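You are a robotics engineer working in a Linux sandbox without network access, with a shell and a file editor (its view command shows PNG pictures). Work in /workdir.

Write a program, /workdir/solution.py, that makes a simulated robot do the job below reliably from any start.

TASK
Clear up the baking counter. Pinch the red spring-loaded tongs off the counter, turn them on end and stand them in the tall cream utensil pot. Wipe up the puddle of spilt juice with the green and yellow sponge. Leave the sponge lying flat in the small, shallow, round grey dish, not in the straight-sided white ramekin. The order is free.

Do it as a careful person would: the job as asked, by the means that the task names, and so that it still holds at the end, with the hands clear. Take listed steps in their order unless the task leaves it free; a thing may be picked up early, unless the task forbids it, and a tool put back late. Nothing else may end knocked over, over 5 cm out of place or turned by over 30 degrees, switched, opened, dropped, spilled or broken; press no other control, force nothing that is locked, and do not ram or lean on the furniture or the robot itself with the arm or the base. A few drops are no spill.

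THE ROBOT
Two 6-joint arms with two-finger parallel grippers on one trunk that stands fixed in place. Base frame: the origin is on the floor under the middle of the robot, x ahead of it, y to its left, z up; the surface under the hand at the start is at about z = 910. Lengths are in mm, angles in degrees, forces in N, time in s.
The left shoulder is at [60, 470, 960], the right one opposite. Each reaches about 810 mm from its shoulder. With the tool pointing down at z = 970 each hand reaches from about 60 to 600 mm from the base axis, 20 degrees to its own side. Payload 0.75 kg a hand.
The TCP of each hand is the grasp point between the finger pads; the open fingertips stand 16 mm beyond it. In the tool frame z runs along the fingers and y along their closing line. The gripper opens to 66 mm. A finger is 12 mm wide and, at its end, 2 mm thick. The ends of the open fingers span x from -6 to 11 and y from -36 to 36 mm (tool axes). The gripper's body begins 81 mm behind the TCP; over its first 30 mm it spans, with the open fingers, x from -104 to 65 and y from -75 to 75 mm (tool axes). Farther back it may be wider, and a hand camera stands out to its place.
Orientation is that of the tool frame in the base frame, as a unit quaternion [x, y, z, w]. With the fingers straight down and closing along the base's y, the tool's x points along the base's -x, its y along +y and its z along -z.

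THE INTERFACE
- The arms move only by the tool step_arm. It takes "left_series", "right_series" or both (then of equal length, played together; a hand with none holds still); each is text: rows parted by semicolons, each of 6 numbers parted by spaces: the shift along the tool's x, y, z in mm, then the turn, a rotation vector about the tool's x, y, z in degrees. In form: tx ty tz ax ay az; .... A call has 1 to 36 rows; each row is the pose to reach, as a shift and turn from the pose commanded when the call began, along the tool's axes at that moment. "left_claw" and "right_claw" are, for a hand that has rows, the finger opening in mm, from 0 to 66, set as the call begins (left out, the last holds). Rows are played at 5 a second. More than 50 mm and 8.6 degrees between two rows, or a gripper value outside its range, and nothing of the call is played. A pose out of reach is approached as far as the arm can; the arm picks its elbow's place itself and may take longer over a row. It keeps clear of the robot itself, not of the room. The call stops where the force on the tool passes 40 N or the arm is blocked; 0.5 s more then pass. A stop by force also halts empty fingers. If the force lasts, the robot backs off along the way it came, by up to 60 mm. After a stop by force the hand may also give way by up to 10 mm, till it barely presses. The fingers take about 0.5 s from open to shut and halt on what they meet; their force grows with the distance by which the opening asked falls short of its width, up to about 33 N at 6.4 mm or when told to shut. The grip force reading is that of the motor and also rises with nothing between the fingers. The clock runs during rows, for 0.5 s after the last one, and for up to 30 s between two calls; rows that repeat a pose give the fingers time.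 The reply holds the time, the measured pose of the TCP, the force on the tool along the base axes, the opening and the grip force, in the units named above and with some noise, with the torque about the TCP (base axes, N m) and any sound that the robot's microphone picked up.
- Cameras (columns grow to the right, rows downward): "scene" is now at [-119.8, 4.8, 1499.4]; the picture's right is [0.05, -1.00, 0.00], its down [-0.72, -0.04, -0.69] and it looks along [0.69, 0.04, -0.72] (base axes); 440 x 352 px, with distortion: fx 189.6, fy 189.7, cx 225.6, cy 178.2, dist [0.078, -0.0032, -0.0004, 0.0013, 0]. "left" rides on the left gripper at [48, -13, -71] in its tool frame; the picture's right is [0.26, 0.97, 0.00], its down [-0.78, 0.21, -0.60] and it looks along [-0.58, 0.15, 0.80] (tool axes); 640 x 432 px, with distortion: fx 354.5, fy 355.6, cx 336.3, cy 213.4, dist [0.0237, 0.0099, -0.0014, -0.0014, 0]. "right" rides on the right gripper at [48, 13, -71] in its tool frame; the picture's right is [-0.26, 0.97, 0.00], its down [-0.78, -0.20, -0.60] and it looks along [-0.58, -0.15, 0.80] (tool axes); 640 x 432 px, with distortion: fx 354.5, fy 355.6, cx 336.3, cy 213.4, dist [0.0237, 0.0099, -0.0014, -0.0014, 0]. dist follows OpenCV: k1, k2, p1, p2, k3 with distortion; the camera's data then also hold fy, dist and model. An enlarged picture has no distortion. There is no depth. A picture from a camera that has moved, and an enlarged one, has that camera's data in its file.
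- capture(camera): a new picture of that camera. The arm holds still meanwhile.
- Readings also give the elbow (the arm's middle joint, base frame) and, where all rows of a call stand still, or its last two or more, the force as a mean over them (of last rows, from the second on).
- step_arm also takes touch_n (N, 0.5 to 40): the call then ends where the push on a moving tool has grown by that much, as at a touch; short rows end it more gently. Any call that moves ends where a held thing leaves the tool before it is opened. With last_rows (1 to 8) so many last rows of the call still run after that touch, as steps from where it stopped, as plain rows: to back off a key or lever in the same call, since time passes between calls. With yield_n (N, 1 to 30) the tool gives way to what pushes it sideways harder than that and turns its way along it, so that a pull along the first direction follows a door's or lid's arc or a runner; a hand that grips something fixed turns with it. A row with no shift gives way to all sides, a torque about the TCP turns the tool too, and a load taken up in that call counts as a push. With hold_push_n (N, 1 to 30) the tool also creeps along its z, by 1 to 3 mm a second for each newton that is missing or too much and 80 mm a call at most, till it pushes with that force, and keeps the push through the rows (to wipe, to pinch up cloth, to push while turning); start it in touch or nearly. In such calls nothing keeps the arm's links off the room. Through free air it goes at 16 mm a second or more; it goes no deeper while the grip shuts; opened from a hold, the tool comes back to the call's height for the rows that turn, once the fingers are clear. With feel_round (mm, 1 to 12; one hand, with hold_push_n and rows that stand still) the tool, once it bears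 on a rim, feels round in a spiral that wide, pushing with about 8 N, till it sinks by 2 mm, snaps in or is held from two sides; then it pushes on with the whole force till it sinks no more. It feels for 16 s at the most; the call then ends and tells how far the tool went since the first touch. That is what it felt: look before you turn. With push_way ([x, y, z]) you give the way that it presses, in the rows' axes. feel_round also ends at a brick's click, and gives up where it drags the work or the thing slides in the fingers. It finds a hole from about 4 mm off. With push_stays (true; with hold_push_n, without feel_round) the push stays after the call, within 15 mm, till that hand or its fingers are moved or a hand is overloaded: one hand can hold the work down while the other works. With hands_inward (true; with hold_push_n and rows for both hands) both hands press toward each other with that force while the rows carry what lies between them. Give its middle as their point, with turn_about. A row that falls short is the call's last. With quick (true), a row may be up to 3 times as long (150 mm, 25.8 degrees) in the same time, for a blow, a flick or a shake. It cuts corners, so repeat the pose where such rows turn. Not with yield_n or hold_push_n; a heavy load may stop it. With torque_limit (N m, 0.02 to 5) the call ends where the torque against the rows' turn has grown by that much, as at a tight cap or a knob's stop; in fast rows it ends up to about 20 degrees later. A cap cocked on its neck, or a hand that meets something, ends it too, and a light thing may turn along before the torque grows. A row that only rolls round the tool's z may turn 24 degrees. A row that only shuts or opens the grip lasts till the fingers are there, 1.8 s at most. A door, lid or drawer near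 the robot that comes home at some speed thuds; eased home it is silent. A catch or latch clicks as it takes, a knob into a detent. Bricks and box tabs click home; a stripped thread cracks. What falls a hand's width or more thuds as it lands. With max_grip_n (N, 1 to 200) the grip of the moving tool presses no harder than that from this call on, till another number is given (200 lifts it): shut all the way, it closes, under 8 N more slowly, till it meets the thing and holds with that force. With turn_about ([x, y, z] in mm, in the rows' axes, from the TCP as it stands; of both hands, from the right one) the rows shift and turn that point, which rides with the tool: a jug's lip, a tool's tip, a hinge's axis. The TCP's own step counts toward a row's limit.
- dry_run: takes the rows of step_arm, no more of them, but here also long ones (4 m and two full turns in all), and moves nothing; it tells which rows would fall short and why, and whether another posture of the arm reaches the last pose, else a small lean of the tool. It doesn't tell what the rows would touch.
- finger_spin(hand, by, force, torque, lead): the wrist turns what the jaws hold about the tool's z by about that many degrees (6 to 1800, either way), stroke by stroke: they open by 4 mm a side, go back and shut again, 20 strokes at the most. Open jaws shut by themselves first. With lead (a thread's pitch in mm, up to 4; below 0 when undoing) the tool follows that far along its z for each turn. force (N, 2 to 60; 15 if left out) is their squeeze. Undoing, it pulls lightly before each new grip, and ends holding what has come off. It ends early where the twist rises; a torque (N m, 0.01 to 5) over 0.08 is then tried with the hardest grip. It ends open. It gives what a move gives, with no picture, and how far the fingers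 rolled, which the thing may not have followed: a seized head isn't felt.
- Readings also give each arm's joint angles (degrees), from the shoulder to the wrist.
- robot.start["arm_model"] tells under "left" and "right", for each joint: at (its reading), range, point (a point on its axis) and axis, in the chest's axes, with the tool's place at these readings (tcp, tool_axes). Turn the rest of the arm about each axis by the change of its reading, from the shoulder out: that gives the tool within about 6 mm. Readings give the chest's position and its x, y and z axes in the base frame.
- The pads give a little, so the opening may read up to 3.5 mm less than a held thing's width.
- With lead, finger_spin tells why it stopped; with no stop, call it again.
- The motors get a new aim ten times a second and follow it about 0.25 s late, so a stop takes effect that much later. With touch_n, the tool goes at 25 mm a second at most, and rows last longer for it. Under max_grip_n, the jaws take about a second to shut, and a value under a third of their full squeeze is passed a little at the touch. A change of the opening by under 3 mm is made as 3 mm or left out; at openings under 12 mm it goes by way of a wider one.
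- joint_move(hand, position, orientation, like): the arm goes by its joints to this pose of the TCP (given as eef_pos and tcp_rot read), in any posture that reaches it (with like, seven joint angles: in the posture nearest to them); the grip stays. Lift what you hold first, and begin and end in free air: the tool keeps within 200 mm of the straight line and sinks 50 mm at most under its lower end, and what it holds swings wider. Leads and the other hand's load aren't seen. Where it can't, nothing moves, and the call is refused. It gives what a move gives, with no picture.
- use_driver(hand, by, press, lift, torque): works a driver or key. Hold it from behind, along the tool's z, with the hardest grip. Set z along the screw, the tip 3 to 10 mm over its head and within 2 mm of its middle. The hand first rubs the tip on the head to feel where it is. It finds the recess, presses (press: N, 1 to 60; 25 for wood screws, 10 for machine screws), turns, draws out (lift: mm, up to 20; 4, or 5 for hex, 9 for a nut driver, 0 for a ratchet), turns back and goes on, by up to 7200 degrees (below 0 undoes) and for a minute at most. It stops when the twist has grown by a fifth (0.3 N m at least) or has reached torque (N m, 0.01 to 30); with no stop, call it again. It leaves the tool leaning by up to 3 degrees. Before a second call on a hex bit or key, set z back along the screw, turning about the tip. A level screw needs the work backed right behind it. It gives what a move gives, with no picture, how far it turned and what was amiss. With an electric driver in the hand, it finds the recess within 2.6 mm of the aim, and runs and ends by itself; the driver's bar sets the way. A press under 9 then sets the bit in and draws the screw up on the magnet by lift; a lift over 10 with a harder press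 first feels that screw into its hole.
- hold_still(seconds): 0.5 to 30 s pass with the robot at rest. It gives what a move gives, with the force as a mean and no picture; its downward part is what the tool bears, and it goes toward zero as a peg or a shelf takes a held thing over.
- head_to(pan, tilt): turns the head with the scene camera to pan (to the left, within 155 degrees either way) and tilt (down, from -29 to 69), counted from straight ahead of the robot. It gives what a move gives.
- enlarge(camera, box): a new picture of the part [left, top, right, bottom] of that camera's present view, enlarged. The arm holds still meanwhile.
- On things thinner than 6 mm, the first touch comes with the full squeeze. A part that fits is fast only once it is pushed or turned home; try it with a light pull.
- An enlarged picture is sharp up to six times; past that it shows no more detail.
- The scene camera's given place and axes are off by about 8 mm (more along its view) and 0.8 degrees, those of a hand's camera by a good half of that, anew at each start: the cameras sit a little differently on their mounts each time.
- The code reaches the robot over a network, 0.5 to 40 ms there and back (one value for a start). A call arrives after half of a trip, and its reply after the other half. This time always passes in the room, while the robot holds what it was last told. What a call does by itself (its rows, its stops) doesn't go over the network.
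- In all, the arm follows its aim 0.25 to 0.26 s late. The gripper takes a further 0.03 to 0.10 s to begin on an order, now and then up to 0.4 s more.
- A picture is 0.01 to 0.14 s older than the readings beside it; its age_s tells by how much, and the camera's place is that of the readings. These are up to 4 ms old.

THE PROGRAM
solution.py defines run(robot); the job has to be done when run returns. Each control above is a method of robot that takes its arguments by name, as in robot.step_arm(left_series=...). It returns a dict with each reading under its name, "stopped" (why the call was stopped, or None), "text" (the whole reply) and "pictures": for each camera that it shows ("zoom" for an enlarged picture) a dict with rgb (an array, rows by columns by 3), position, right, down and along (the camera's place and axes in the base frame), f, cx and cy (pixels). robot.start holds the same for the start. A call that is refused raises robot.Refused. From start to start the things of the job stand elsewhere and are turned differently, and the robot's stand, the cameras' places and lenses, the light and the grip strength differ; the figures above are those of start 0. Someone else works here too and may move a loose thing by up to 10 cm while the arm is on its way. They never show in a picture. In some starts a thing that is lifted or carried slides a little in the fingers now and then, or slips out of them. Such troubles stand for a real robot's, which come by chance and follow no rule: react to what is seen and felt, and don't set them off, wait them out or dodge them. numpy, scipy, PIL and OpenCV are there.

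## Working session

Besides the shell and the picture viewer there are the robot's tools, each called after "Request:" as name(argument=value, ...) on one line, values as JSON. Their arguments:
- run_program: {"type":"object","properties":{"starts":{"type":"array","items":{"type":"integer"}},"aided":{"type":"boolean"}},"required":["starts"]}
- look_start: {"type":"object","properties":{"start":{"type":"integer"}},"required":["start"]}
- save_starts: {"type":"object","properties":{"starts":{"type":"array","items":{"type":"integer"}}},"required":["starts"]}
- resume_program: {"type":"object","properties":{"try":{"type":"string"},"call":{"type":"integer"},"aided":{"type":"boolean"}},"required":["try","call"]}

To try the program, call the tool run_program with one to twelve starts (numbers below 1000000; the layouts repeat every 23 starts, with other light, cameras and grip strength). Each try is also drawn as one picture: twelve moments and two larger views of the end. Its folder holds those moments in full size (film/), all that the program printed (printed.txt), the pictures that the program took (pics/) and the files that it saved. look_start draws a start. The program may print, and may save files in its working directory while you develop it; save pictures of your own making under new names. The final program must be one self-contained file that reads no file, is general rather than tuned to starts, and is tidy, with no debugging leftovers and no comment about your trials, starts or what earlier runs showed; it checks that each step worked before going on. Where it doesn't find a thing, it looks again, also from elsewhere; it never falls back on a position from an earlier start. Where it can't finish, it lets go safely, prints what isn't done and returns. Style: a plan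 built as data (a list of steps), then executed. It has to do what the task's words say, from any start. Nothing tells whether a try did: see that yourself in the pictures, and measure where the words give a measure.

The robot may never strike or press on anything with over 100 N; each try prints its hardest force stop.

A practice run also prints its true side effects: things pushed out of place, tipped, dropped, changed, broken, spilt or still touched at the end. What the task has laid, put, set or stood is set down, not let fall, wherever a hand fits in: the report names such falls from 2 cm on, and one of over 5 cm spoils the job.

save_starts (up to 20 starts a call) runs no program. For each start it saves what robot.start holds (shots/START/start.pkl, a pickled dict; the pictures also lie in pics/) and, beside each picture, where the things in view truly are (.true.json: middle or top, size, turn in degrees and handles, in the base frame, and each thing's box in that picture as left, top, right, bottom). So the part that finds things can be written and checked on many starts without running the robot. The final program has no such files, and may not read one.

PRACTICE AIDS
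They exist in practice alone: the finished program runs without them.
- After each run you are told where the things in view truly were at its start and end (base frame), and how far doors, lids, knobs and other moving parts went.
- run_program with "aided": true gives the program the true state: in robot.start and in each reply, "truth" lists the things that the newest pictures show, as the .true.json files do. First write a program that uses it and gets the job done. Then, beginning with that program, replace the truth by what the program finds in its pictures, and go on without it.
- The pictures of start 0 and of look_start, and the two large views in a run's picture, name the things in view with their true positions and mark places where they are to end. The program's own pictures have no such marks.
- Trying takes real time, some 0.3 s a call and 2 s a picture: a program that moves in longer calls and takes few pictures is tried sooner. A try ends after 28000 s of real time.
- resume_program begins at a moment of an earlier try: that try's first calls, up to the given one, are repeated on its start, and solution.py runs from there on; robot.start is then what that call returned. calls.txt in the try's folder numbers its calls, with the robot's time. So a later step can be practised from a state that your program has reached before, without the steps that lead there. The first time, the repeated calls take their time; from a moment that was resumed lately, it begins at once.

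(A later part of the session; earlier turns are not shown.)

```bash
cd /workdir && sed -n 1270,1560p solution.py
```

```text
def wipe_up_juice(job):
    """Wipes till the juice is gone and a further round leaves the place no paler."""
    hand = job.holder(SPONGE)
    if job.juice is None:
        job.juice = next((juice for juice in map(find_juice, job.wide_views()) if juice is not None), None)
    if job.juice is None:
        raise Trouble("the juice is nowhere to be seen")
    points = on_the_counter(job.juice)
    press, before = 4, None
    for _ in range(6):
        for thing in (POT, DISH):
            job.glance(thing)
        corners, aside = plan_wiping(job, hand)
        job.travel(hand, raised(corners[0], 25))
        for corner in corners * 2 + corners[:1]:
            hand.move(raised(corner, -press), speed=80, touching=True)
        hand.move(raised(hand.pose, 25), speed=80)
        job.travel(hand, aside)
        view = job.zoom(points[0].mean(0), 260)
        shown = view.shows(points)
        if shown.mean() < 0.8:
            raise Trouble("the wiped place is hidden")
        tint = view.sample(cv2.GaussianBlur(view.tones[1], (0, 0), 4), points)
        wet = np.mean(view.sample(cv2.GaussianBlur(view.juicy, (0, 0), 1.5), points)[shown] > 0.5)
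        if wet < 0.02 and before is not None and np.percentile((before - tint)[shown], 90) < 0.03:
            job.wiped = True
            return
        press, before = min(press + 3 * (wet >= 0.02), 10), tint
    raise Trouble("juice is left on the counter")


def lay_sponge_in_dish(job):
    hand = job.holder(SPONGE)

    def seat(heading):
        return job.places[DISH] @ turn(Z, heading) @ shift(z=DISH_HIGH)

    def over_dish(heading, height):
        return raised(seat(heading), height) @ hand.grip

    def cost(heading):
        pose = over_dish(heading, 0)
        return job.cost(hand, [pose, *slide_off(seat(heading), hand.grip)], (DISH,)) + twist(hand.pose, pose) / 6

    for _ in range(4):
        job.find(DISH)
        heading = cheapest(HEADINGS, cost, "reach the dish")
        job.travel(hand, over_dish(heading, 20))
        view = job.zoom(raised(job.places[DISH], DISH_HIGH)[:3, 3], 300)
        hand.grip = inverse(held_sponge(view, hand.load_place)) @ hand.pose
        if dish_shows_at(view, job.places[DISH]):
            break
        hand.move(raised(hand.pose, 70))
    else:
        raise Trouble("the dish does not stay where it is seen")
    hand.settle(over_dish(heading, 10), within=3)
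    hand.move(over_dish(heading, -3), speed=30, touching=True)
    job.places[SPONGE] = seat(heading)
    hand.release()
    beside, beyond, above = slide_off(seat(heading), hand.grip)
    for pose in (beside, beyond):
        hand.move(pose, speed=40, touching=True)
    hand.jaws(SQUEEZED)
    if hand.squeezes:
        hand.grasp(SPONGE, inverse(seat(heading)) @ nudged(beside, 0.35 * offset(beside, beyond)), SQUEEZED)
        hand.move(raised(hand.pose, 25), speed=60)
        raise Trouble("the sponge came along with the fingers")
    hand.move(above, speed=60)
    hand.release()
    check_sponge(job)


def check_sponge(job):
    """It takes a sponge that lies flat to show the same outline to the hand and to the head."""
    job.flat = job.laid = False
    seen = job.sight(SPONGE, job.right.look(job.counter)) is not None
    job.park(job.right)
    job.glance(DISH)
    job.flat = seen and job.stays(SPONGE, 15, job.close_up(SPONGE))
    job.laid = job.flat and is_on_dish(job.places[SPONGE])
    if not job.laid:
        raise Trouble("the sponge does not lie flat in the dish")


def off_middle(job):
    """Where the middle of the dish is in the sponge's frame."""
    return carry(inverse(job.places[SPONGE]), job.places[DISH][:3, 3])[:2]


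def plan_centring(job):
    """The way of the fingers as they come down beside the sponge, push it toward the middle of the dish, and leave."""
    miss = off_middle(job)
    axis = np.argmax(abs(miss))
    toward = turn(Z, 90 * axis + 180 * (miss[axis] < 0)) @ shift(x=-(SPONGE_LONG, SPONGE_WIDE)[axis] / 2 - 10)
    far = abs(miss[axis])

    def way(flip, lean):
        return [toward @ shift(x=x) @ fingertips_at(14 + up, flip, lean)
                for x, up in ((-14, 75), (-14, 35), (-14, 0), (far, 0), (far - 12, 0), (far - 12, 55))]

    def cost(option):
        poses = [job.places[SPONGE] @ pose for pose in way(*option)]
        return job.cost(job.right, poses, (SPONGE, DISH)) + option[0] / 6 + abs(option[1])

    return job.right, way(*cheapest(product((0, 180), (-20, -10, 0, 10, 20)), cost, "reach the sponge"))


def centre_sponge(job):
    job.flat = job.laid = False
    hand, way = job.approach(SPONGE, plan_centring)
    hand.jaws(36)
    for pose in way:
        hand.move(job.places[SPONGE] @ pose, speed=40, touching=True)
    hand.release()
    check_sponge(job)


# ---------------------------------------------------------------- the tongs

PINCH = 98.0
HOVER = POT_HIGH + 35


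def pinch(flip, lean):
    """The tool's pose in the frame of the tongs."""
    return shift(x=PINCH) @ fingertips_at(15, flip, lean) @ shift(z=10.5)


def on_end(pot, azimuth, tilt):
    """The frame of the tongs on end in the pot, with their tips on its floor."""
    depth = (POT_HIGH - POT_FLOOR) / 2
    return (pot @ turn(Z, azimuth) @ shift(z=POT_FLOOR + depth) @ turn(Y, 90 + tilt)
            @ shift(depth / np.cos(np.radians(tilt)) - TONGS_LONG, 0, -TONGS_HIGH / 2))


def plan_standing(job, hand, grip, tilts=(0, -7, 7, -14, 14)):
    """The cost and the (azimuth, tilt) of the best way into the pot; the head should see the tongs from their side."""
    pot = job.places[POT]
    sight = np.arctan2(*(pot[:2, 3] - job.head.eye[:2])[::-1])

    def cost(option):
        poses = [on_end(pot, *option) @ shift(x=-rise) @ grip for rise in (0, 80, HOVER)]
        cost = strain(hand.leeway(poses + [poses[0] @ shift(z=-70)]))
        if cost < UNREACHABLE:
            cost += crowding(gaps(poses, BODY_BALLS, job.posts((TONGS,))))
        return cost + 2 * abs(option[1]) + 30 * np.cos(np.radians(option[0]) - sight) ** 2

    return min((cost(option), option) for option in product(range(60, 301, 15), tilts))


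def plan_tongs(job):
    def way(flip, lean):
        return [pinch(flip, lean) @ shift(z=-back) for back in (100, 45, 0)]

    def cost(option):
        hand, flip, lean = option
        poses = [job.places[TONGS] @ pose for pose in way(flip, lean)]
        cost = job.cost(hand, poses + [raised(poses[-1], 40)], (TONGS,)) + (lean - 15) ** 2 / 20 + flip / 5
        return cost if cost >= UNREACHABLE else cost + plan_standing(job, hand, pinch(flip, lean), (0, -10, 10))[0]

    hand, flip, lean = cheapest(product(job.hands, (0, 180), (-20, -10, 0, 8, 15, 22)), cost, "reach the tongs")
    return hand, way(flip, lean)


def see_tongs_stand(job):
    job.stood = tongs_stand_in(job.zoom(raised(job.places[POT], 160)[:3, 3], 400), job.places[POT])
    return job.stood


def pinch_tongs(job):
    job.turned = False
    job.find(POT)
    if see_tongs_stand(job):
        return
    hand, way = job.approach(TONGS, plan_tongs)
    hand.settle(job.places[TONGS] @ way[0], speed=50)
    hand.grasp(TONGS, way[0], 4)
    hand.move(raised(hand.pose, 40), speed=60)


def turn_tongs_on_end(job):
    """Holds them on end over the pot, looking again till both are seen where they should be."""
    hand = job.holder(TONGS)
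    for _ in range(5):
        cost, stance = plan_standing(job, hand, hand.grip)
        if cost >= UNREACHABLE:
            raise Trouble("there is no way to reach into the pot")
        job.travel(hand, on_end(job.places[POT], *stance) @ shift(x=-HOVER) @ hand.grip)
        view = job.zoom(raised(job.places[POT], 230)[:3, 3], 520)
        if not job.stays(POT, 200, view):
            job.find(POT)
            continue
        place = held_tongs(view, hand.load_place, hand.grip[0, 3])
        if place is None:
            raise Trouble("the tongs are not to be seen in the hand")
        hand.grip = inverse(place) @ hand.pose
        job.places[TONGS] = on_end(job.places[POT], *stance)
        miss = offset(place, job.places[TONGS] @ shift(x=-HOVER))
        if length(miss[:3]) < 20 and length(miss[3:]) < 8:
            job.turned = True
            return
    raise Trouble("the tongs do not come to hang over the pot")


def stand_tongs_in_pot(job):
    hand, seat = job.holder(TONGS), job.places[TONGS]
    job.turned = False
    hand.settle(seat @ shift(x=15 - HOVER) @ hand.grip, within=4)
    for rise in (130, 115, 80, 50, 34, 22, *range(14, -23, -6)):
        goal = seat @ shift(x=-rise) @ hand.grip
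        if gaps(goal, hand.finger_balls(), [*job.places[POT][:2, 3], POT_RADIUS, POT_HIGH]).min() < 2:
            break
        hand.move(goal, speed=60, touching=True)
        held_back = offset(hand.pose, goal)[:3] @ seat[:3, 0]
        if held_back > 7:
            break
    if rise > 60 or not job.stays(POT, 12, job.close_up(POT)):
        hand.move(seat @ shift(x=-HOVER) @ hand.grip, speed=60)
        raise Trouble("the tongs do not go into the pot")
    hand.move(raised(hand.pose, 1), touching=True)
    hand.release(26, 38, 52)
    job.stood = True
    job.back_off(hand, 100)
    if not see_tongs_stand(job):
        raise Trouble("the tongs do not stand in the pot")


def clear_hands_and_check(job):
    for hand in job.hands:
        job.park(hand)
    if job.laid:
        job.glance(DISH)
        job.find(SPONGE)
        job.laid = is_on_dish(job.places[SPONGE])
    if job.stood:
        job.find(POT)
        see_tongs_stand(job)
    job.checked = True


# ---------------------------------------------------------------- the plan

@dataclass(frozen=True)
class Step:
    """A step is taken while it is not done. With its last try spent, the other steps with its thing go as well."""
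    words: str
    act: Callable
    done: Callable
    tries: int
    thing: Thing = None


PLAN = [
    Step("look over the counter", survey, lambda job: job.counter, 2),
    Step("tip the sponge flat", tip_sponge_flat, lambda job: job.flat, 5, SPONGE),
    Step("pick up the sponge", pick_up_sponge, lambda job: job.laid or job.holder(SPONGE), 8, SPONGE),
    Step("wipe up the juice", wipe_up_juice, lambda job: job.wiped or not job.holder(SPONGE), 5),
    Step("lay the sponge in the dish", lay_sponge_in_dish, lambda job: job.laid, 6, SPONGE),
    Step("centre the sponge on the dish", centre_sponge, lambda job: length(off_middle(job)) < 12, 4, SPONGE),
    Step("pinch the tongs", pinch_tongs, lambda job: job.stood or job.holder(TONGS), 6, TONGS),
    Step("turn the tongs on end", turn_tongs_on_end, lambda job: job.stood or job.turned, 7, TONGS),
    Step("stand the tongs in the pot", stand_tongs_in_pot, lambda job: job.stood, 4, TONGS),
    Step("clear the hands and check the work", clear_hands_and_check, lambda job: job.checked, 4),
]


def run(robot):
    job, tries, dropped = Job(robot), Counter(), set()

    def attempt(words, act):
        try:
            act(job)
        except (Trouble, robot.Refused, ValueError, cv2.error) as trouble:
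            print(f"Could not {words}: {trouble}.")
            return False
        return True

    while step := next((step for step in PLAN if step not in dropped and not step.done(job)), None):
        job.checked = False
        tries[step] += 1
        if tries[step] > step.tries:
            dropped |= {other for other in PLAN if other is step or step.thing and other.thing is step.thing}
            if step.thing:
                attempt("let go safely", Job.put_back)
        elif not attempt(step.words, step.act):
            attempt("get clear", Job.recover)
    undone = [words for words, done in (("wipe up the juice", job.wiped), ("lay the sponge in the dish", job.laid),
                                        ("stand the tongs in the pot", job.stood)) if not done]
    print("Not done: " + "; ".join(undone) + "." if undone else "The counter is cleared.")
```

```bash
cd /workdir && for s in $(seq 112 123); do cmp solution.py runs/053_start$s/solution.py || echo differs $s; done; echo compared; grep -nE 'open\(|pickle|truth|note\(|imwrite|\.save\(|import os|time\.sleep' solution.py; python3 -m py_compile solution.py && echo compiles
```

```text
compared
696:    def is_open(self):
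compiles
```

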